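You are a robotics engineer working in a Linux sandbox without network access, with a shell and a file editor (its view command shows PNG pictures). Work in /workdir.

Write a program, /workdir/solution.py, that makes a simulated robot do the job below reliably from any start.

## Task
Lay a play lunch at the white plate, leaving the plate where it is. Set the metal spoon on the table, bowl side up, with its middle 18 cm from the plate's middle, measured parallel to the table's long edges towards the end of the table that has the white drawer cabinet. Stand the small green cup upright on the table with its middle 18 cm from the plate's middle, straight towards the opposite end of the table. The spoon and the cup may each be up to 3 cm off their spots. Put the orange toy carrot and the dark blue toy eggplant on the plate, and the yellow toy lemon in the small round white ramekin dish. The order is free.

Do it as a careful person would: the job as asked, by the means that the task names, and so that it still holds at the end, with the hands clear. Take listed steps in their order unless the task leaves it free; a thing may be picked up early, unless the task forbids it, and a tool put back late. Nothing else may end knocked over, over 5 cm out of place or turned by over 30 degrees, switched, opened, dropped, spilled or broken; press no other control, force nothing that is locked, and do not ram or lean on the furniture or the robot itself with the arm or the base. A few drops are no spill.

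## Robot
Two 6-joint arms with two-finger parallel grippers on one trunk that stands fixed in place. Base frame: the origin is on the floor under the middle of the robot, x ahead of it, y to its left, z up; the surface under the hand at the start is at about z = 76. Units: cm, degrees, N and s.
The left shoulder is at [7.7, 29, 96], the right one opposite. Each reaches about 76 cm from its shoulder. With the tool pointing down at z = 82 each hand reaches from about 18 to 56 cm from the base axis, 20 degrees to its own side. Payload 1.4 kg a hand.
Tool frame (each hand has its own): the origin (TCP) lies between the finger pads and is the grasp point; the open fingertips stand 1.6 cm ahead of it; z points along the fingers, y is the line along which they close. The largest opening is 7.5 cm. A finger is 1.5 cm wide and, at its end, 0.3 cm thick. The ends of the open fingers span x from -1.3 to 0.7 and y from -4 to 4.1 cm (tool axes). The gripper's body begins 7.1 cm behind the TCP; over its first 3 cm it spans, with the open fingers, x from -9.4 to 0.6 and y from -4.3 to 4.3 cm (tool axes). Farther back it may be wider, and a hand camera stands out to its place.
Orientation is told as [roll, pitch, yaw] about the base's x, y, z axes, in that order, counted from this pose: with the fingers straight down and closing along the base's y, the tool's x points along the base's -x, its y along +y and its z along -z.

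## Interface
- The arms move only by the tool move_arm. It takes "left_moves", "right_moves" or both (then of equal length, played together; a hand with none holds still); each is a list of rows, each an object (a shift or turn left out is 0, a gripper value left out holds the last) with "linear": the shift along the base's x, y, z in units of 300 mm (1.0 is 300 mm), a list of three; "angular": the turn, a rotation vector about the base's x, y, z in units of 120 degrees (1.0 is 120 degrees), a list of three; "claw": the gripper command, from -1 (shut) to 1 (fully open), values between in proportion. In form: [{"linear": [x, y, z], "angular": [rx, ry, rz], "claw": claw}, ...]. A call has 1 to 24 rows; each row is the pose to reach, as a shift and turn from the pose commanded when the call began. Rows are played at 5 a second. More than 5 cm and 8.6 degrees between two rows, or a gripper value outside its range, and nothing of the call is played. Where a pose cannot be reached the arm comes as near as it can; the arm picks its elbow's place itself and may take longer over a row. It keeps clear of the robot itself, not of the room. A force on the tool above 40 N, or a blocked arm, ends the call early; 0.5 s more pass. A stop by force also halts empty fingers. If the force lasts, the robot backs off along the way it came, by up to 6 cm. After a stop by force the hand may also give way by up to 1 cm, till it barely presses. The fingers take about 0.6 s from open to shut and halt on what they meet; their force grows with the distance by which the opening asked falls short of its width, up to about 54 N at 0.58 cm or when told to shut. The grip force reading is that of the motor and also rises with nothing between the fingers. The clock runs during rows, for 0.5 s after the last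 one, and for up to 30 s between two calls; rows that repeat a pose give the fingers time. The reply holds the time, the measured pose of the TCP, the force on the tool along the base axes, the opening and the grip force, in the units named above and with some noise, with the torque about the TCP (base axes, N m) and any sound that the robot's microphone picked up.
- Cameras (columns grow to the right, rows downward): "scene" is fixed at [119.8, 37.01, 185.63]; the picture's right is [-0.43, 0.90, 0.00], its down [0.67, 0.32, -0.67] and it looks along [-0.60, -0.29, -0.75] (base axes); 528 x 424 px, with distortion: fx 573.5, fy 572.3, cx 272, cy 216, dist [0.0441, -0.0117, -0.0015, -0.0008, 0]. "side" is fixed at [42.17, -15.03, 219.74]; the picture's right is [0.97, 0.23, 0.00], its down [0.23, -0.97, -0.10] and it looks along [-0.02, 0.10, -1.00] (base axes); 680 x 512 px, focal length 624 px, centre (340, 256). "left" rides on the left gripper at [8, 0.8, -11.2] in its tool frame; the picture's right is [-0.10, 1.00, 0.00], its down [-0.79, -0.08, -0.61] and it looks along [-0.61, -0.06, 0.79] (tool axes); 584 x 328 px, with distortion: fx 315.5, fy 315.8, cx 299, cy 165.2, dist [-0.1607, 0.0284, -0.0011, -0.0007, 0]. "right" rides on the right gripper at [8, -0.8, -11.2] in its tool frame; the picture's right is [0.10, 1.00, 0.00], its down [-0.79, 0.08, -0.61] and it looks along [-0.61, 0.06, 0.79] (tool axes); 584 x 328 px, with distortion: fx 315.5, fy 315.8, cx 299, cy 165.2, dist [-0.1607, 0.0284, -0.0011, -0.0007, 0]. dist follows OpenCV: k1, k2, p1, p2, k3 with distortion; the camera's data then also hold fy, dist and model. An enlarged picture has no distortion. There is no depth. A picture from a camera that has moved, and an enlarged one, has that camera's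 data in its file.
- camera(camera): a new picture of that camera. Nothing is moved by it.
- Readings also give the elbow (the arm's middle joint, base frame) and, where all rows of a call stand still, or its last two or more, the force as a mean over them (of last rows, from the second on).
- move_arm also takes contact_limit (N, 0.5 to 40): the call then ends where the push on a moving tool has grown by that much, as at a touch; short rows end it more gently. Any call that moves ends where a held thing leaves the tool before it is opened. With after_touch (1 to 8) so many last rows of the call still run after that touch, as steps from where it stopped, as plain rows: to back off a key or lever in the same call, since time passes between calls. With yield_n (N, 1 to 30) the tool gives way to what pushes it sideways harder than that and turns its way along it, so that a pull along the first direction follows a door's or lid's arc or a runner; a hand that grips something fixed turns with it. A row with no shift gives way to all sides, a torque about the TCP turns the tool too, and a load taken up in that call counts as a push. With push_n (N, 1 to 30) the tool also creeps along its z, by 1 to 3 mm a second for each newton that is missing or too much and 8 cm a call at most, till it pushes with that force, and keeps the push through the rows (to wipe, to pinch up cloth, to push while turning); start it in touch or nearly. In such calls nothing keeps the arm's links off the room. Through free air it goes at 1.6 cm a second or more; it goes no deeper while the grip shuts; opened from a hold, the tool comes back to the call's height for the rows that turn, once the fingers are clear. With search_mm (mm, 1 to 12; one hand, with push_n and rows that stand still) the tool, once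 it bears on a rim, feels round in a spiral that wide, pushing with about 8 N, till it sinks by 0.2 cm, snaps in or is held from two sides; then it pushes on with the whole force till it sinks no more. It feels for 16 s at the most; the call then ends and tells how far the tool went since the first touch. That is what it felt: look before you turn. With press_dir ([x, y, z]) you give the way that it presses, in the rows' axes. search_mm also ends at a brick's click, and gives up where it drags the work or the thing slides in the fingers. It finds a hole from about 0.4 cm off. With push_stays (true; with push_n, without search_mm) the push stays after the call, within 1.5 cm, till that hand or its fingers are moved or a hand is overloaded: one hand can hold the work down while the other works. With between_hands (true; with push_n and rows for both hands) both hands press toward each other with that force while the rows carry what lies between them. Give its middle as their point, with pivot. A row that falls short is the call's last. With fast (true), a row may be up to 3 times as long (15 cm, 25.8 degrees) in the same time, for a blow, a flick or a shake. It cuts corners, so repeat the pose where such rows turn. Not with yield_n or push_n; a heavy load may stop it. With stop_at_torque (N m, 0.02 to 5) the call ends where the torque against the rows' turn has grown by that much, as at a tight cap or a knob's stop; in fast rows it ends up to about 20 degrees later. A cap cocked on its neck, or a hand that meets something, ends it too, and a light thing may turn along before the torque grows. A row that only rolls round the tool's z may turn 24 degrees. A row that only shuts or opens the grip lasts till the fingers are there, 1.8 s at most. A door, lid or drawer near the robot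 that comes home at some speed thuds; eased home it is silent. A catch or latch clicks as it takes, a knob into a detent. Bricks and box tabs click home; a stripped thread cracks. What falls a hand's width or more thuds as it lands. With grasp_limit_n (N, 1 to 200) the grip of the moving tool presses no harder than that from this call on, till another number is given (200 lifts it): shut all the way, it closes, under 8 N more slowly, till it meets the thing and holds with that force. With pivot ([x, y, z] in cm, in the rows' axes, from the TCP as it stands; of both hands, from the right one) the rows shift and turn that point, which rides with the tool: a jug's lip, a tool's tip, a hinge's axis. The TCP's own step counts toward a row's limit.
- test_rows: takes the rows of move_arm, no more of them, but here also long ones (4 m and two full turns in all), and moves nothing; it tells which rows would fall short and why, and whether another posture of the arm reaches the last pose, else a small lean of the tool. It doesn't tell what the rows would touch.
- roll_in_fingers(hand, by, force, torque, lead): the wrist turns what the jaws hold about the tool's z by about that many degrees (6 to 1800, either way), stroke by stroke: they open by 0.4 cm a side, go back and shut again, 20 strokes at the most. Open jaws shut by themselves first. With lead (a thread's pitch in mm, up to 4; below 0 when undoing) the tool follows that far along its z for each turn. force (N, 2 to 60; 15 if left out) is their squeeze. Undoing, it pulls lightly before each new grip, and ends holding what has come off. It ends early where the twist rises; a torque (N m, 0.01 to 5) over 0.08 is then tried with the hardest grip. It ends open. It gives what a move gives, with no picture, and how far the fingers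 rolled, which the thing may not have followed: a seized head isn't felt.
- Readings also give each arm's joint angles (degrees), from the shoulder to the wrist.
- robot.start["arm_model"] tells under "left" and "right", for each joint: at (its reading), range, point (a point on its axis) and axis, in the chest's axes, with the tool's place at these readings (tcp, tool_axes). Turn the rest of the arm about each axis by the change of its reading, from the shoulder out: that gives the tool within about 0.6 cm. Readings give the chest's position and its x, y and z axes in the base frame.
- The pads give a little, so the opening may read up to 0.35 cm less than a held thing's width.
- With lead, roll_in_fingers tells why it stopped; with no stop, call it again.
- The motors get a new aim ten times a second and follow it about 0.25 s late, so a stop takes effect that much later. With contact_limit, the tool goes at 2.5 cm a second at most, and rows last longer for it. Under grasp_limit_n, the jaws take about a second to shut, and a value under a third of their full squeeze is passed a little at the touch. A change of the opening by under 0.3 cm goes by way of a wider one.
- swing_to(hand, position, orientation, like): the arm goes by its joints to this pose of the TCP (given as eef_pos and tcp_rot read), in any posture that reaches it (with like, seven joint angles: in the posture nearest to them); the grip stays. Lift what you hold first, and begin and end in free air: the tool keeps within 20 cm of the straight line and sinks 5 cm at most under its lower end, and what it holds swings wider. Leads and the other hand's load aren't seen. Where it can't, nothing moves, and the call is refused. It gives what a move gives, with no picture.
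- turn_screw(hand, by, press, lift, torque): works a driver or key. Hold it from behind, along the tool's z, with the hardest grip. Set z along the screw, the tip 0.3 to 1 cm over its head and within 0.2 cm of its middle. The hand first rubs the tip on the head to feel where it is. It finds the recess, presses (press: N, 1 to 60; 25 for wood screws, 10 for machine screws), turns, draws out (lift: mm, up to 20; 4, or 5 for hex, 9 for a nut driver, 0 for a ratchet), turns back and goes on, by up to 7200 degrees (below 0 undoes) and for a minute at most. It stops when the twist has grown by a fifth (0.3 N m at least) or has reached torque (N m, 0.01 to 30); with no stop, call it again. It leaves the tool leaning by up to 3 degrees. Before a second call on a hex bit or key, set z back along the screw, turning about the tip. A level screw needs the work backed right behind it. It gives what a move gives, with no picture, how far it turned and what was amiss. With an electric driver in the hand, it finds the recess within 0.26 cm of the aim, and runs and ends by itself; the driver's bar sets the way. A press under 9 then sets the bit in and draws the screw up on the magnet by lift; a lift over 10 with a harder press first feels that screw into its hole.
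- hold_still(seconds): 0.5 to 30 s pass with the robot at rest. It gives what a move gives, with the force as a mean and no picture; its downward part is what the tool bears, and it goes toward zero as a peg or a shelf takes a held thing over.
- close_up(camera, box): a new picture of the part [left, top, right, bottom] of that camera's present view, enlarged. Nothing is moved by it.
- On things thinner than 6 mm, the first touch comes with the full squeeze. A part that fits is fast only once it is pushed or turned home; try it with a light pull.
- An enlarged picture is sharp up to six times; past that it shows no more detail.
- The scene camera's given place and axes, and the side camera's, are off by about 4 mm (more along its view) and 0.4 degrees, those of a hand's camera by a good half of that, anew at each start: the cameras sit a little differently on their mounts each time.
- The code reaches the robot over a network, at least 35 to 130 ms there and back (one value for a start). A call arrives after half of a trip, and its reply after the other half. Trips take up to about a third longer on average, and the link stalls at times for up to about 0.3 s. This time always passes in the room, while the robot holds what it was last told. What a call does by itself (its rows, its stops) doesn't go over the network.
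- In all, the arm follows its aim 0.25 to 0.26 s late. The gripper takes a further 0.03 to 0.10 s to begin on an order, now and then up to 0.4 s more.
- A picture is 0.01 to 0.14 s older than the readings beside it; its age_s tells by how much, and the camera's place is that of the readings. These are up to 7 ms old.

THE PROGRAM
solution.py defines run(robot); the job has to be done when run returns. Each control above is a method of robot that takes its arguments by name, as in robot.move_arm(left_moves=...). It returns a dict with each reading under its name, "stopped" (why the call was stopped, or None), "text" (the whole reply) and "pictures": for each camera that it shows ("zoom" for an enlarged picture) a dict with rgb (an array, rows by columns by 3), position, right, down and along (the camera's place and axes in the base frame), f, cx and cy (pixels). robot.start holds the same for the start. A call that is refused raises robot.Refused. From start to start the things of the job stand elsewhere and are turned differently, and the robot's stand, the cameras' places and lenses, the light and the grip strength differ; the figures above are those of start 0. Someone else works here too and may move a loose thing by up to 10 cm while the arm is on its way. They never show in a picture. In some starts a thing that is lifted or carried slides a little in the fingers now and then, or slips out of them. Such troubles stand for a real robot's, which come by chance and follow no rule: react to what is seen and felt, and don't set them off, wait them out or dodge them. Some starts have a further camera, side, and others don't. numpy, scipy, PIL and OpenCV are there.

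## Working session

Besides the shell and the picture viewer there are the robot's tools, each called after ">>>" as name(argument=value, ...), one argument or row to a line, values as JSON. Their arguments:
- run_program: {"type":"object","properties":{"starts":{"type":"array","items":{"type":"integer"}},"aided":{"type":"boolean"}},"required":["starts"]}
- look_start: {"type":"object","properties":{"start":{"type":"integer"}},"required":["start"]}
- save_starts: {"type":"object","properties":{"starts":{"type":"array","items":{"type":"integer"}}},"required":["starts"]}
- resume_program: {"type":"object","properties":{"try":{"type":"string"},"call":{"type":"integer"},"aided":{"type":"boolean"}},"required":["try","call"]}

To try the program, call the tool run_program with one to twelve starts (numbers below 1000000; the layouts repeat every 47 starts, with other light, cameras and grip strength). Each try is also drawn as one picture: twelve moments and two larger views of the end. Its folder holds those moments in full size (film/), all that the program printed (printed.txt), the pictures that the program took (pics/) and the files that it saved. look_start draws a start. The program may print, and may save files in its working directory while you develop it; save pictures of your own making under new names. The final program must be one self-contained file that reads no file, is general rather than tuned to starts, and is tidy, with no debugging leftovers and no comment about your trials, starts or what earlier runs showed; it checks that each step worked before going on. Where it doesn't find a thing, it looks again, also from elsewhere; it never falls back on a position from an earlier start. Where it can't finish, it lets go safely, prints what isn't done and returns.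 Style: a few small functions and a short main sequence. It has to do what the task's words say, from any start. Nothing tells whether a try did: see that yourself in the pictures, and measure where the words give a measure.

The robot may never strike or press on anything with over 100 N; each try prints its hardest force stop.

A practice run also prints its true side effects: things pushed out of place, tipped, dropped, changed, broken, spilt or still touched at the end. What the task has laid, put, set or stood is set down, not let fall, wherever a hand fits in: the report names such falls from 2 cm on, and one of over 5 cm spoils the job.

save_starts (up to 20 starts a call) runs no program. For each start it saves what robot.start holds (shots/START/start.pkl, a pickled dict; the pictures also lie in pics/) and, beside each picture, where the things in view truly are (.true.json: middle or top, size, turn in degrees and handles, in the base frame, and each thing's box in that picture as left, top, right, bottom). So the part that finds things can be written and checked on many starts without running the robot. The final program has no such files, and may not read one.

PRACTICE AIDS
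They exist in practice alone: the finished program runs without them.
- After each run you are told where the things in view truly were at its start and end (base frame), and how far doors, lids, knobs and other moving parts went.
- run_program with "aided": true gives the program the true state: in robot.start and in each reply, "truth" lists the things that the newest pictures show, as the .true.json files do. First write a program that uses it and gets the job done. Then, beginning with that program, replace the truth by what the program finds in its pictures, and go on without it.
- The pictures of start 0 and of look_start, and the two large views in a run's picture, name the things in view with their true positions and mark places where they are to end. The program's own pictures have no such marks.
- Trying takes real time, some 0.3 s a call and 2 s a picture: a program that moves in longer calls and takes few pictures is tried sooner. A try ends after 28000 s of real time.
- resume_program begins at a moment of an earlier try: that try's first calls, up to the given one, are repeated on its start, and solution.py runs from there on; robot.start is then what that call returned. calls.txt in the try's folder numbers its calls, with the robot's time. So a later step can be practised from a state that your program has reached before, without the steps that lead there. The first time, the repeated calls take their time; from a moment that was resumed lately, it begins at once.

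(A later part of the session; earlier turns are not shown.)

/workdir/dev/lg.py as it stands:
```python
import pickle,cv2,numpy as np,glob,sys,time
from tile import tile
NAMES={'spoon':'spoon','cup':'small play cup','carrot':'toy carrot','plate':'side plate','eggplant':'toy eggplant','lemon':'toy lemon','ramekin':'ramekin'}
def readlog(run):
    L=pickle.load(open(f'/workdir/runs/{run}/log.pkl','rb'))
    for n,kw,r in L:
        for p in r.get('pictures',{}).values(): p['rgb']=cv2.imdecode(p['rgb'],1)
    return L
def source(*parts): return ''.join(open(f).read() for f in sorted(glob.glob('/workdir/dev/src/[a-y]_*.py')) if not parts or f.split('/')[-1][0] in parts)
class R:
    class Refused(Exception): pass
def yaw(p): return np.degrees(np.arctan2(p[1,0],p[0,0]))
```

>>> run_program(
  starts=[68,115,105,50,59,60,62,63,65,67,71,73],
  aided=true,
)

```text
start 68: the program ran to its end; ended at 325 s after 252 calls; force stops 0; side effects: none; picture: runs/020_start68/film.png
truly, at the start (base frame, cm): spoon middle [27.6, -10.2, 76.9], turned -30.0 degrees; work table top [80.0, -20.0, 76.0], turned -90.0 degrees; small play cup middle [49.8, 36.4, 79.0], turned -64.0 degrees; toy carrot middle [32.6, 17.5, 78.0], turned 173.0 degrees; side plate middle [57.2, 18.8, 77.0], turned -90.0 degrees; toy eggplant middle [23.7, 25.2, 77.6], turned -171.0 degrees; toy lemon middle [38.7, -30.1, 78.5], turned -64.0 degrees; ramekin middle [49.8, -35.0, 78.3], turned 98.0 degrees
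truly, at the end (base frame, cm): spoon middle [57.1, 0.8, 76.9], turned -10.0 degrees; work table top [80.0, -20.0, 76.0], turned -90.0 degrees; small play cup middle [56.9, 36.6, 79.0], turned -62.0 degrees; toy carrot middle [55.5, 21.6, 78.6], turned 180.0 degrees; side plate middle [57.2, 18.8, 77.0], turned -90.0 degrees; toy eggplant middle [58.6, 15.6, 78.2], turned 50.0 degrees; toy lemon middle [49.9, -35.1, 79.3], turned -30.0 degrees; ramekin middle [49.8, -35.0, 78.3], turned 98.0 degrees; recorder power switch middle [27.9, -82.9, 82.4], turned to -11.0 degrees (shut -11.0, open 11.0); memory stick middle [33.9, -82.9, 83.9], turned -90.0 degrees; recorder cable plug middle [33.4, -88.9, 83.9], turned -90.0 degrees
truly, parts that move: recorder power switch turns from -11 (shut) to 11 (open) degrees: -11 at the start, -11 to -11 on the way, -11 at the end; tilt lock knob turns from 0 (shut) to 90 (open) degrees: 0 at the start, 0 to 0 on the way, 0 at the end; camera pan head turns from 0 (shut) to 35 (open) degrees: -0 at the start, -0 to -0 on the way, -0 at the end
no side
The lunch is laid.
real 935 cpu 93 calls 319

start 115: the program ran to its end; ended at 336 s after 252 calls; force stops 0; side effects: none; picture: runs/020_start115/film.png
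truly, at the start (base frame, cm): spoon middle [27.6, -10.2, 76.9], turned -30.0 degrees; work table top [80.0, -20.0, 76.0], turned -90.0 degrees; small play cup middle [49.8, 36.4, 79.0], turned -64.0 degrees; toy carrot middle [32.6, 17.5, 78.0], turned 173.0 degrees; side plate middle [57.2, 18.8, 77.0], turned -90.0 degrees; toy eggplant middle [23.7, 25.2, 77.6], turned -171.0 degrees; toy lemon middle [38.7, -30.1, 78.5], turned -64.0 degrees; ramekin middle [49.8, -35.0, 78.3], turned 98.0 degrees
truly, at the end (base frame, cm): spoon middle [55.4, 0.9, 76.9], turned -24.0 degrees; work table top [80.0, -20.0, 76.0], turned -90.0 degrees; small play cup middle [57.2, 36.9, 79.0], turned -58.0 degrees; toy carrot middle [56.1, 21.6, 78.6], turned -159.0 degrees; side plate middle [57.2, 18.8, 77.0], turned -90.0 degrees; toy eggplant middle [59.1, 16.3, 78.2], turned 50.0 degrees; toy lemon middle [49.8, -35.0, 79.3], turned -39.0 degrees; ramekin middle [49.8, -35.0, 78.3], turned 98.0 degrees; recorder power switch middle [27.9, -82.9, 82.4], turned to -11.0 degrees (shut -11.0, open 11.0); memory stick middle [33.9, -82.9, 83.9], turned -90.0 degrees; recorder cable plug middle [33.4, -88.9, 83.9], turned -90.0 degrees
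truly, parts that move: recorder power switch turns from -11 (shut) to 11 (open) degrees: -11 at the start, -11 to -11 on the way, -11 at the end
no side
Setback: the spoon is not in the fingers
The lunch is laid.
real 916 cpu 98 calls 317

start 105: the program ran to its end; ended at 419 s after 361 calls; force stops 0; side effects: none; picture: runs/020_start105/film.png
truly, at the start (base frame, cm): spoon middle [29.0, -34.1, 76.9], turned -75.0 degrees; work table top [42.4, -77.8, 76.0], turned -135.0 degrees; small play cup middle [45.4, 1.3, 79.0], turned -41.0 degrees; toy carrot middle [32.8, -11.8, 78.0], turned -133.0 degrees; side plate middle [49.9, -51.5, 77.0], turned -135.0 degrees; toy eggplant middle [41.9, -13.8, 77.6], turned 23.0 degrees; toy lemon middle [-1.6, -53.8, 78.5], turned -141.0 degrees; ramekin middle [2.6, -65.5, 78.3], turned -172.0 degrees
truly, at the end (base frame, cm): spoon middle [37.5, -63.9, 76.9], turned -50.0 degrees; work table top [42.4, -77.8, 76.0], turned -135.0 degrees; small play cup middle [62.2, -38.6, 79.0], turned -85.0 degrees; toy carrot middle [47.4, -48.5, 78.6], turned -159.0 degrees; side plate middle [49.9, -51.5, 77.0], turned -135.0 degrees; toy eggplant middle [48.8, -53.9, 78.2], turned -20.0 degrees; toy lemon middle [-1.6, -53.8, 78.5], turned -141.0 degrees; ramekin middle [2.6, -65.5, 78.3], turned -172.0 degrees; small screwdriver middle [23.6, -87.6, 76.7], turned -88.0 degrees
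no side
Not done: lemon
real 1073 cpu 90 calls 473

start 50: the program ran to its end; ended at 299 s after 243 calls; force stops 0; side effects: none; picture: runs/020_start50/film.png
truly, at the start (base frame, cm): spoon middle [38.0, 17.3, 76.9], turned 15.0 degrees; work table top [81.3, 46.0, 76.0], turned -45.0 degrees; small play cup middle [12.4, 51.2, 79.0], turned 172.0 degrees; toy carrot middle [23.5, 28.7, 78.0], turned 73.0 degrees; side plate middle [51.3, 50.8, 77.0], turned -45.0 degrees; toy eggplant middle [20.2, 43.1, 77.6], turned -169.0 degrees; toy lemon middle [47.7, 3.8, 78.5], turned 140.0 degrees; ramekin middle [68.9, 16.6, 78.3], turned -59.0 degrees
truly, at the end (base frame, cm): spoon middle [64.1, 37.8, 76.9], turned 29.0 degrees; work table top [81.3, 46.0, 76.0], turned -45.0 degrees; small play cup middle [38.5, 63.4, 79.0], turned 152.0 degrees; toy carrot middle [47.6, 50.6, 78.6], turned 119.0 degrees; side plate middle [51.3, 50.8, 77.0], turned -45.0 degrees; toy eggplant middle [54.2, 51.0, 78.2], turned 100.0 degrees; toy lemon middle [68.9, 16.8, 79.3], turned 177.0 degrees; ramekin middle [68.9, 16.7, 78.3], turned -60.0 degrees
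no side
Setback: the spoon is not where it was
Setback: the left arm stopped early (stopped in row 9 (left hand): the held thing left the tool; the commanded pose is now the measured one)
The lunch is laid.
real 862 cpu 87 calls 305

start 59: the program ran to its end; ended at 283 s after 220 calls; force stops 0; side effects: none; picture: runs/020_start59/film.png
truly, at the start (base frame, cm): spoon middle [26.2, -16.4, 76.9], turned -30.0 degrees; work table top [80.0, -30.0, 76.0], turned -90.0 degrees; small play cup middle [44.1, 19.0, 79.0], turned 83.0 degrees; toy carrot middle [24.0, 0.4, 78.0], turned -92.0 degrees; side plate middle [53.9, -6.3, 77.0], turned -90.0 degrees; toy eggplant middle [36.5, -1.2, 77.6], turned 109.0 degrees; toy lemon middle [24.9, -39.7, 78.5], turned -95.0 degrees; ramekin middle [36.1, -33.0, 78.3], turned 99.0 degrees
truly, at the end (base frame, cm): spoon middle [53.5, -23.8, 76.9], turned -1.0 degrees; work table top [80.0, -30.0, 76.0], turned -90.0 degrees; small play cup middle [53.9, 11.8, 79.0], turned 73.0 degrees; toy carrot middle [54.0, -9.1, 78.6], turned -161.0 degrees; side plate middle [53.9, -6.3, 77.0], turned -90.0 degrees; toy eggplant middle [54.7, -3.5, 78.2], turned 159.0 degrees; toy lemon middle [36.0, -33.0, 79.3], turned -91.0 degrees; ramekin middle [36.1, -33.0, 78.3], turned 99.0 degrees
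The lunch is laid.
real 898 cpu 98 calls 269

start 60: the program ran to its end; ended at 267 s after 199 calls; force stops 0; side effects: none; picture: runs/020_start60/film.png
truly, at the start (base frame, cm): spoon middle [44.5, -16.4, 76.9], turned -30.0 degrees; work table top [85.0, -20.0, 76.0], turned -90.0 degrees; small play cup middle [50.8, 37.6, 79.0], turned -163.0 degrees; toy carrot middle [33.5, 2.0, 78.0], turned -85.0 degrees; side plate middle [60.1, 13.9, 77.0], turned -90.0 degrees; toy eggplant middle [34.0, 26.8, 77.6], turned 89.0 degrees; toy lemon middle [28.5, -32.2, 78.5], turned -106.0 degrees; ramekin middle [44.8, -37.3, 78.3], turned -167.0 degrees
truly, at the end (base frame, cm): spoon middle [59.9, -4.3, 76.9], turned 9.0 degrees; work table top [85.0, -20.0, 76.0], turned -90.0 degrees; small play cup middle [60.0, 31.9, 79.0], turned -177.0 degrees; toy carrot middle [59.3, 17.0, 78.6], turned 10.0 degrees; side plate middle [60.1, 13.9, 77.0], turned -90.0 degrees; toy eggplant middle [59.3, 11.0, 78.2], turned 169.0 degrees; toy lemon middle [44.4, -37.2, 79.3], turned 169.0 degrees; ramekin middle [44.8, -37.3, 78.3], turned -167.0 degrees; recorder power switch middle [32.9, -82.9, 82.4], turned to -11.0 degrees (shut -11.0, open 11.0)
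truly, parts that move: recorder power switch turns from -11 (shut) to 11 (open) degrees: -11 at the start, -11 to -11 on the way, -11 at the end
no side
The lunch is laid.
real 808 cpu 82 calls 248

start 62: the program ran to its end; ended at 273 s after 206 calls; force stops 0; side effects: none; picture: runs/020_start62/film.png
truly, at the start (base frame, cm): spoon middle [29.1, -14.0, 76.9], turned -30.0 degrees; work table top [80.0, -25.0, 76.0], turned -90.0 degrees; small play cup middle [43.1, 29.2, 79.0], turned -110.0 degrees; toy carrot middle [31.0, 8.4, 78.0], turned 77.0 degrees; side plate middle [54.5, 13.8, 77.0], turned -90.0 degrees; toy eggplant middle [25.4, 25.6, 77.6], turned 10.0 degrees; toy lemon middle [24.2, -37.0, 78.5], turned -66.0 degrees; ramekin middle [57.0, -36.7, 78.3], turned 84.0 degrees
truly, at the end (base frame, cm): spoon middle [53.9, -4.5, 76.9], turned 140.0 degrees; work table top [80.0, -25.0, 76.0], turned -90.0 degrees; small play cup middle [54.1, 31.4, 79.0], turned -111.0 degrees; toy carrot middle [51.9, 16.2, 78.6], turned -169.0 degrees; side plate middle [54.5, 13.8, 77.0], turned -90.0 degrees; toy eggplant middle [56.4, 11.3, 78.2], turned -140.0 degrees; toy lemon middle [56.9, -36.8, 79.3], turned 10.0 degrees; ramekin middle [56.9, -36.7, 78.3], turned 83.0 degrees; recorder power switch middle [27.9, -87.9, 82.4], turned to -11.0 degrees (shut -11.0, open 11.0)
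truly, parts that move: recorder power switch turns from -11 (shut) to 11 (open) degrees: -11 at the start, -11 to -11 on the way, -11 at the end
no side
The lunch is laid.
real 830 cpu 84 calls 255

start 63: the program ran to its end; ended at 268 s after 196 calls; force stops 0; side effects: none; picture: runs/020_start63/film.png
truly, at the start (base frame, cm): spoon middle [44.3, -16.8, 76.9], turned -30.0 degrees; work table top [85.0, -25.0, 76.0], turned -90.0 degrees; small play cup middle [40.8, 32.7, 79.0], turned -117.0 degrees; toy carrot middle [37.0, 0.3, 78.0], turned -74.0 degrees; side plate middle [56.6, 5.4, 77.0], turned -90.0 degrees; toy eggplant middle [45.1, 20.8, 77.6], turned 178.0 degrees; toy lemon middle [27.6, -36.9, 78.5], turned 43.0 degrees; ramekin middle [51.2, -38.2, 78.3], turned 61.0 degrees; recorder power switch middle [32.9, -87.9, 82.4], turned to -11.0 degrees (shut -11.0, open 11.0); memory stick middle [38.9, -87.9, 83.9], turned -90.0 degrees
truly, at the end (base frame, cm): spoon middle [56.3, -12.0, 76.9], turned 0.0 degrees; work table top [85.0, -25.0, 76.0], turned -90.0 degrees; small play cup middle [56.5, 23.4, 79.0], turned -133.0 degrees; toy carrot middle [54.1, 3.4, 78.6], turned -50.0 degrees; side plate middle [56.6, 5.4, 77.0], turned -90.0 degrees; toy eggplant middle [58.1, 8.2, 78.2], turned 150.0 degrees; toy lemon middle [51.1, -38.1, 79.3], turned -31.0 degrees; ramekin middle [51.2, -38.2, 78.3], turned 61.0 degrees
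truly, parts that move: recorder power switch turns from -11 (shut) to 11 (open) degrees: -11 at the start, -11 to -11 on the way, -11 at the end
no side
The lunch is laid.
real 830 cpu 88 calls 245

start 65: the program ran to its end; ended at 304 s after 214 calls; force stops 0; side effects: none; picture: runs/020_start65/film.png
truly, at the start (base frame, cm): spoon middle [43.1, -8.5, 76.9], turned -30.0 degrees; work table top [85.0, -25.0, 76.0], turned -90.0 degrees; small play cup middle [45.8, 32.8, 79.0], turned -168.0 degrees; toy carrot middle [33.8, 5.2, 78.0], turned -116.0 degrees; side plate middle [68.5, 6.7, 77.0], turned -90.0 degrees; toy eggplant middle [30.6, 24.5, 77.6], turned -59.0 degrees; toy lemon middle [42.8, -25.4, 78.5], turned -153.0 degrees; ramekin middle [47.0, -39.7, 78.3], turned 109.0 degrees; recorder power switch middle [32.9, -87.9, 82.4], turned to -11.0 degrees (shut -11.0, open 11.0)
truly, at the end (base frame, cm): spoon middle [68.4, -11.3, 76.9], turned 9.0 degrees; work table top [85.0, -25.0, 76.0], turned -90.0 degrees; small play cup middle [68.1, 25.0, 79.0], turned -167.0 degrees; toy carrot middle [67.6, 3.6, 78.6], turned -152.0 degrees; side plate middle [68.5, 6.7, 77.0], turned -90.0 degrees; toy eggplant middle [67.0, 10.4, 78.2], turned -11.0 degrees; toy lemon middle [46.6, -39.7, 79.3], turned 118.0 degrees; ramekin middle [46.7, -39.8, 78.3], turned 110.0 degrees; recorder power switch middle [32.9, -87.9, 82.4], turned to -11.0 degrees (shut -11.0, open 11.0)
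truly, parts that move: recorder power switch turns from -11 (shut) to 11 (open) degrees: -11 at the start, -11 to -11 on the way, -11 at the end
no side
The lunch is laid.
real 886 cpu 90 calls 263

start 67: the program ran to its end; ended at 396 s after 303 calls; force stops 0; side effects: none; picture: runs/020_start67/film.png
truly, at the start (base frame, cm): spoon middle [50.1, -17.9, 76.9], turned -30.0 degrees; work table top [90.0, -25.0, 76.0], turned -90.0 degrees; small play cup middle [38.3, 26.9, 79.0], turned -138.0 degrees; toy carrot middle [34.4, 0.5, 78.0], turned -161.0 degrees; side plate middle [75.5, -2.4, 77.0], turned -90.0 degrees; toy eggplant middle [43.3, 9.7, 77.6], turned -38.0 degrees; toy lemon middle [39.4, -30.2, 78.5], turned 122.0 degrees; ramekin middle [52.1, -33.6, 78.3], turned -108.0 degrees; recorder power switch middle [37.9, -87.9, 82.4], turned to -11.0 degrees (shut -11.0, open 11.0)
truly, at the end (base frame, cm): spoon middle [75.6, -20.1, 76.9], turned 9.0 degrees; work table top [90.0, -25.0, 76.0], turned -90.0 degrees; small play cup middle [75.3, 15.2, 79.0], turned -94.0 degrees; toy carrot middle [71.0, -1.7, 78.6], turned -149.0 degrees; side plate middle [75.5, -2.4, 77.0], turned -90.0 degrees; toy eggplant middle [73.9, -5.7, 78.2], turned -146.0 degrees; toy lemon middle [51.9, -33.6, 79.3], turned 171.0 degrees; ramekin middle [52.1, -33.6, 78.3], turned -108.0 degrees
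truly, parts that move: recorder power switch turns from -11 (shut) to 11 (open) degrees: -11 at the start, -11 to -11 on the way, -11 at the end
The lunch is laid.
real 1107 cpu 125 calls 370

start 71: the program ran to its end; ended at 315 s after 226 calls; force stops 0; side effects: none; picture: runs/020_start71/film.png
truly, at the start (base frame, cm): spoon middle [33.4, -10.7, 76.9], turned -30.0 degrees; work table top [85.0, -20.0, 76.0], turned -90.0 degrees; small play cup middle [57.5, 26.2, 79.0], turned 140.0 degrees; toy carrot middle [42.4, 10.0, 78.0], turned -54.0 degrees; side plate middle [67.6, 1.5, 77.0], turned -90.0 degrees; toy eggplant middle [33.9, 30.6, 77.6], turned 119.0 degrees; toy lemon middle [29.9, -27.9, 78.5], turned 138.0 degrees; ramekin middle [44.4, -32.1, 78.3], turned -86.0 degrees
truly, at the end (base frame, cm): spoon middle [65.9, -16.3, 76.9], turned 10.0 degrees; work table top [85.0, -20.0, 76.0], turned -90.0 degrees; small play cup middle [67.8, 19.6, 79.0], turned 132.0 degrees; toy carrot middle [65.7, -0.8, 78.6], turned -39.0 degrees; side plate middle [67.6, 1.5, 77.0], turned -90.0 degrees; toy eggplant middle [67.9, 5.0, 78.2], turned 153.0 degrees; toy lemon middle [44.4, -32.4, 79.3], turned 151.0 degrees; ramekin middle [44.4, -32.1, 78.3], turned -86.0 degrees; recorder power switch middle [32.9, -82.9, 82.4], turned to -11.0 degrees (shut -11.0, open 11.0); memory stick middle [38.9, -82.9, 83.9], turned -90.0 degrees
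truly, parts that move: recorder power switch turns from -11 (shut) to 11 (open) degrees: -11 at the start, -11 to -11 on the way, -11 at the end
no side
The lunch is laid.
real 922 cpu 94 calls 276

start 73: the program ran to its end; ended at 285 s after 228 calls; force stops 0; side effects: none; picture: runs/020_start73/film.png
truly, at the start (base frame, cm): spoon middle [32.8, -5.7, 76.9], turned -30.0 degrees; work table top [80.0, -20.0, 76.0], turned -90.0 degrees; small play cup middle [35.8, 38.5, 79.0], turned -174.0 degrees; toy carrot middle [27.7, 9.1, 78.0], turned -123.0 degrees; side plate middle [57.4, 18.3, 77.0], turned -90.0 degrees; toy eggplant middle [40.8, 20.1, 77.6], turned -167.0 degrees; toy lemon middle [28.6, -32.4, 78.5], turned 170.0 degrees; ramekin middle [44.5, -37.1, 78.3], turned 65.0 degrees
truly, at the end (base frame, cm): spoon middle [55.6, 0.9, 76.9], turned -20.0 degrees; work table top [80.0, -20.0, 76.0], turned -90.0 degrees; small play cup middle [57.3, 36.4, 79.0], turned 179.0 degrees; toy carrot middle [58.0, 21.2, 78.6], turned -10.0 degrees; side plate middle [57.4, 18.3, 77.0], turned -90.0 degrees; toy eggplant middle [56.2, 15.3, 78.2], turned 159.0 degrees; toy lemon middle [44.6, -37.0, 79.3], turned 179.0 degrees; ramekin middle [44.5, -37.2, 78.3], turned 65.0 degrees; recorder power switch middle [27.9, -82.9, 82.4], turned to -11.0 degrees (shut -11.0, open 11.0); memory stick middle [33.9, -82.9, 83.9], turned -90.0 degrees
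truly, parts that move: recorder power switch turns from -11 (shut) to 11 (open) degrees: -11 at the start, -11 to -11 on the way, -11 at the end; camera pan head turns from 0 (shut) to 35 (open) degrees: -0 at the start, -0 to -0 on the way, -0 at the end
The lunch is laid.
real 934 cpu 103 calls 277
```

```bash
cd /workdir/dev; python3 sh.py 020_start105 | cut -c1-200 | head -70; cat o0.txt; python3 ev.py $(ls ../runs | grep ^020) | cut -c1-250
```

```text
===== 020_start105
57 54.3 look scene missing ['cup', 'lemon', 'ramekin']
60 93.6 look left missing ['cup', 'lemon', 'ramekin']
63 95.7 look left missing ['lemon', 'ramekin']
66 98.1 look left missing ['lemon', 'ramekin']
69 99.7 look left missing ['lemon', 'ramekin']
72 102.0 look left missing ['lemon', 'ramekin']
75 103.8 look left missing ['lemon', 'ramekin']
79 106.6 look right missing ['lemon', 'ramekin']
82 109.0 look right missing ['lemon', 'ramekin']
85 111.0 look right missing ['lemon', 'ramekin']
88 112.6 look right missing ['lemon', 'ramekin']
91 114.8 look right missing ['lemon', 'ramekin']
94 116.8 look right missing ['lemon', 'ramekin']
105 118.1 look scene missing ['lemon', 'ramekin']
108 124.5 look left missing ['lemon', 'ramekin']
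111 126.5 look left missing ['lemon', 'ramekin']
114 128.6 look left missing ['lemon', 'ramekin']
117 130.2 look left missing ['lemon', 'ramekin']
120 132.4 look left missing ['lemon', 'ramekin']
123 134.2 look left missing ['lemon', 'ramekin']
127 136.9 look right missing ['lemon', 'ramekin']
130 139.2 look right missing ['lemon', 'ramekin']
133 141.3 look right missing ['lemon', 'ramekin']
136 142.8 look right missing ['lemon', 'ramekin']
139 145.0 look right missing ['lemon', 'ramekin']
142 146.7 look right missing ['lemon', 'ramekin']
145 148.3 PLAN carrot right tilt 0 
148 154.4    target carrot at [ 31.57 -11.92  75.97] d [-0.02  0.16 -0.03] rot [-0. -0. -0.] sup 0.89 vis 1.00 w  true [32.8, -11.8, 78.0]
154 159.0    target carrot at [ 31.63 -12.11  76.08] d [ 0.04 -0.04  0.08] rot [-0. -0. -0.] sup 0.91 vis 1.00 w  true [32.8, -11.8, 78.0]
157 162.1 reach {'kind': 'carrot', 'error': array([ 0.04, -0.14, -0.04])}
159 164.1    grip w 3.82 tool [ 30.17 -13.82  77.99] short 0.39
162 165.1 lifted {'kind': 'carrot', 'view': None, 'dz': np.float64(1.59)}
165 169.7 carried {'kind': 'carrot', 'view': None, 'width': 3.82}
173 177.9    put [ 45.63 -49.51  76.64] short 0.30 true [47.4, -48.6, 78.7]
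185 183.7 look scene missing ['lemon', 'ramekin']
188 189.3 look left missing ['lemon', 'ramekin']
191 191.4 look left missing ['lemon', 'ramekin']
194 193.4 look left missing ['lemon', 'ramekin']
197 195.0 look left missing ['lemon', 'ramekin']
200 197.2 look left missing ['lemon', 'ramekin']
203 198.9 look left missing ['lemon', 'ramekin']
207 201.7 look right missing ['lemon', 'ramekin']
210 204.2 look right missing ['lemon', 'ramekin']
213 206.4 look right missing ['lemon', 'ramekin']
216 208.0 look right missing ['lemon', 'ramekin']
219 210.2 look right missing ['lemon', 'ramekin']
222 212.0 look right missing ['lemon', 'ramekin']
225 213.4 PLAN eggplant right tilt 20 
228 219.5    target eggplant at [ 40.76 -14.15  76.01] d [0.09 0.13 0.01] rot [-0. -0.  0.] sup 1.00 vis 0.88 w  true [41.9, -13.8, 77.6]
231 221.2    target eggplant at [ 40.77 -14.06  75.96] d [ 0.1   0.21 -0.04] rot [ 0. -0.  0.] sup 1.00 vis 0.95 w  true [41.9, -13.8, 77.6]
237 227.4 reach {'kind': 'eggplant', 'error': array([0.08, 0.04, 0.13])}
239 229.4    grip w 3.04 tool [ 41.51 -13.7   78.19] short 0.26
242 230.4 lifted {'kind': 'eggplant', 'view': None, 'dz': np.float64(1.94)}
247 237.3 carried {'kind': 'eggplant', 'view': None, 'width': 3.04}
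259 252.4    put [ 47.47 -54.98  77.03] short 0.47 true [48.8, -53.9, 78.2]
271 258.2 look scene missing ['lemon', 'ramekin']
274 264.0 look left missing ['lemon', 'ramekin']
277 266.0 look left missing ['lemon', 'ramekin']
280 268.0 look left missing ['lemon', 'ramekin']
283 269.6 look left missing ['lemon', 'ramekin']
286 271.9 look left missing ['lemon', 'ramekin']
289 273.7 look left missing ['lemon', 'ramekin']
293 276.5 look right missing ['lemon', 'ramekin']
296 278.6 look right missing ['lemon', 'ramekin']
299 280.8 look right missing ['lemon', 'ramekin']
302 282.4 look right missing ['lemon', 'ramekin']
305 284.5 look right missing ['lemon', 'ramekin']
308 286.3 look right missing ['lemon', 'ramekin']
311 287.7 PLAN cup right tilt 30 
16 carL eggL lemR cupL spoR 
17 carL lemR cupL eggL spoR* spoR 
27 carL eggR lemR cupL spoR 
14 carL eggL lemR cupL spoL* spoL 
5 carR lemR cupL eggL spoR 
26 carL eggL lemR cupL spoR* spoL 
4 carL lemR cupL spoL eggL 
13 carL eggL lemR cupL spoR 
0 carL eggL lemR cupL spoR 
21 carL eggL lemR cupL spoL 
5 carL lemR cupL eggL spoR 
22 lemR cupL carL* carL eggL* eggL spoL* spoR 
27 carR eggL lemR cupL spoR 
5 carR lemR cupL spoR eggL* eggR 
19 carR eggR lemR cupL spoR 
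9 carL eggL lemR cupL spoR 
3 carL eggL cupL spoL lemL 
7 carL eggL lemR cupL spoR 
19 carL eggR lemR cupL spoR 
9 carL eggL lemR cupL spoL 
30 carL eggL lemR cupL spoR 
26 carL eggL lemR cupL spoL 
1 carL eggL lemR cupL spoR 
33 carR eggR lemR cupL spoR* spoR 
16 carR eggR lemR cupL spoR 
23 carR eggR lemR cupL spoR 
12 carR eggL lemR cupL spoR 
28 carL eggR lemR cupL spoR 
6 carL eggL lemR cupL spoR 
16 carL eggL lemR cupL spoR 
6 carL eggL lemR cupL spoR 
21 carL eggL lemR cupL spoR 
31 carR eggL lemR cupL spoR 
16 carL eggL lemR cupL spoR 
29 carL eggL lemR cupL spoR 
30 carL eggL lemR cupL spoR 
15 carL eggL lemR cupL spoR 
33 carR lemR cupL spoR eggL* eggR 
11 carR eggR lemR cupR spoR 
8 carL eggL lemR cupL spoL 
9 carL eggL lemR cupL spoL* spoR 
20 lemR cupL spoR eggR carL* carR 
33 carR eggR lemR cupL spoR* spoR 
4 carL eggL lemR cupL spoR 
27 carR lemR cupL spoR eggL* eggR 
15 carL eggR lemR cupL spoR 
30 carL eggL lemR cupL spoR 
6 carL eggL lemR cupL spoR 
3 carL eggL cupL spoL lemL 
32 carR lemR cupL spoR eggL* eggL 
4 carL eggL lemR cupL spoL 
0 carL eggL lemR cupL spoR 
20 lemR cupL carL* carR spoR eggL* eggR 
17 carR eggL lemR cupL spoR 
19 carL eggL lemR cupL spoR 
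18 carL lemR cupL eggL spoR 
15 carL eggL lemR cupL spoR 
3 carL eggL cupL spoL lemL 
start105 spoon 0.5 cup 0.5 car 3.9 egg 2.6 lem 12.4 plate 0.0 ram 0.0 falls [] weak []  [(57, 'scene', ['cup', 'lemon', 'ramekin']), (60, 'left', ['cup', 'lemon', 'ramekin']), (63, 'left', ['lemon', 'ramekin'])]
start115 spoon 1.8 cup 0.1 car 3.0 egg 3.1 lem 0.0 plate 0.0 ram 0.0 falls ['spo0.9'] weak [] [(262, 'the spoon is not in th')] [(54, 'scene', ['eggplant']), (57, 'left', ['eggplant']), (60, 'left', ['eggplant'])]
start50 spoon 0.3 cup 0.1 car 3.7 egg 2.9 lem 0.1 plate 0.0 ram 0.1 falls ['lem0.8'] weak ['egg0.66', 'spo0.70'] [(214, 'the spoon is not where'), (244, 'SLIP')] 
start59 spoon 0.6 cup 0.1 car 2.8 egg 2.9 lem 0.1 plate 0.0 ram 0.0 falls ['lem0.8'] weak []  
start60 spoon 0.3 cup 0.1 car 3.2 egg 3.0 lem 0.4 plate 0.0 ram 0.0 falls ['lem0.8'] weak []  
start62 spoon 0.7 cup 0.6 car 3.5 egg 3.1 lem 0.1 plate 0.0 ram 0.1 falls ['lem1.0'] weak []  
start63 spoon 0.7 cup 0.1 car 3.2 egg 3.2 lem 0.1 plate 0.0 ram 0.0 falls ['lem1.0'] weak []  
start65 spoon 0.1 cup 0.5 car 3.2 egg 4.0 lem 0.1 plate 0.0 ram 0.3 falls [] weak ['car0.73']  
start67 spoon 0.3 cup 0.4 car 4.6 egg 3.7 lem 0.2 plate 0.0 ram 0.0 falls [] weak []  
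start68 spoon 0.1 cup 0.4 car 3.3 egg 3.5 lem 0.1 plate 0.0 ram 0.0 falls ['lem0.9'] weak []  [(54, 'scene', ['eggplant']), (57, 'left', ['eggplant']), (60, 'left', ['eggplant'])]
start71 spoon 1.7 cup 0.2 car 3.0 egg 3.5 lem 0.3 plate 0.0 ram 0.0 falls ['lem1.0'] weak []  [(53, 'scene', ['cup']), (56, 'left', [])]
start73 spoon 1.9 cup 0.1 car 3.0 egg 3.2 lem 0.2 plate 0.0 ram 0.1 falls ['lem1.3'] weak []  
```

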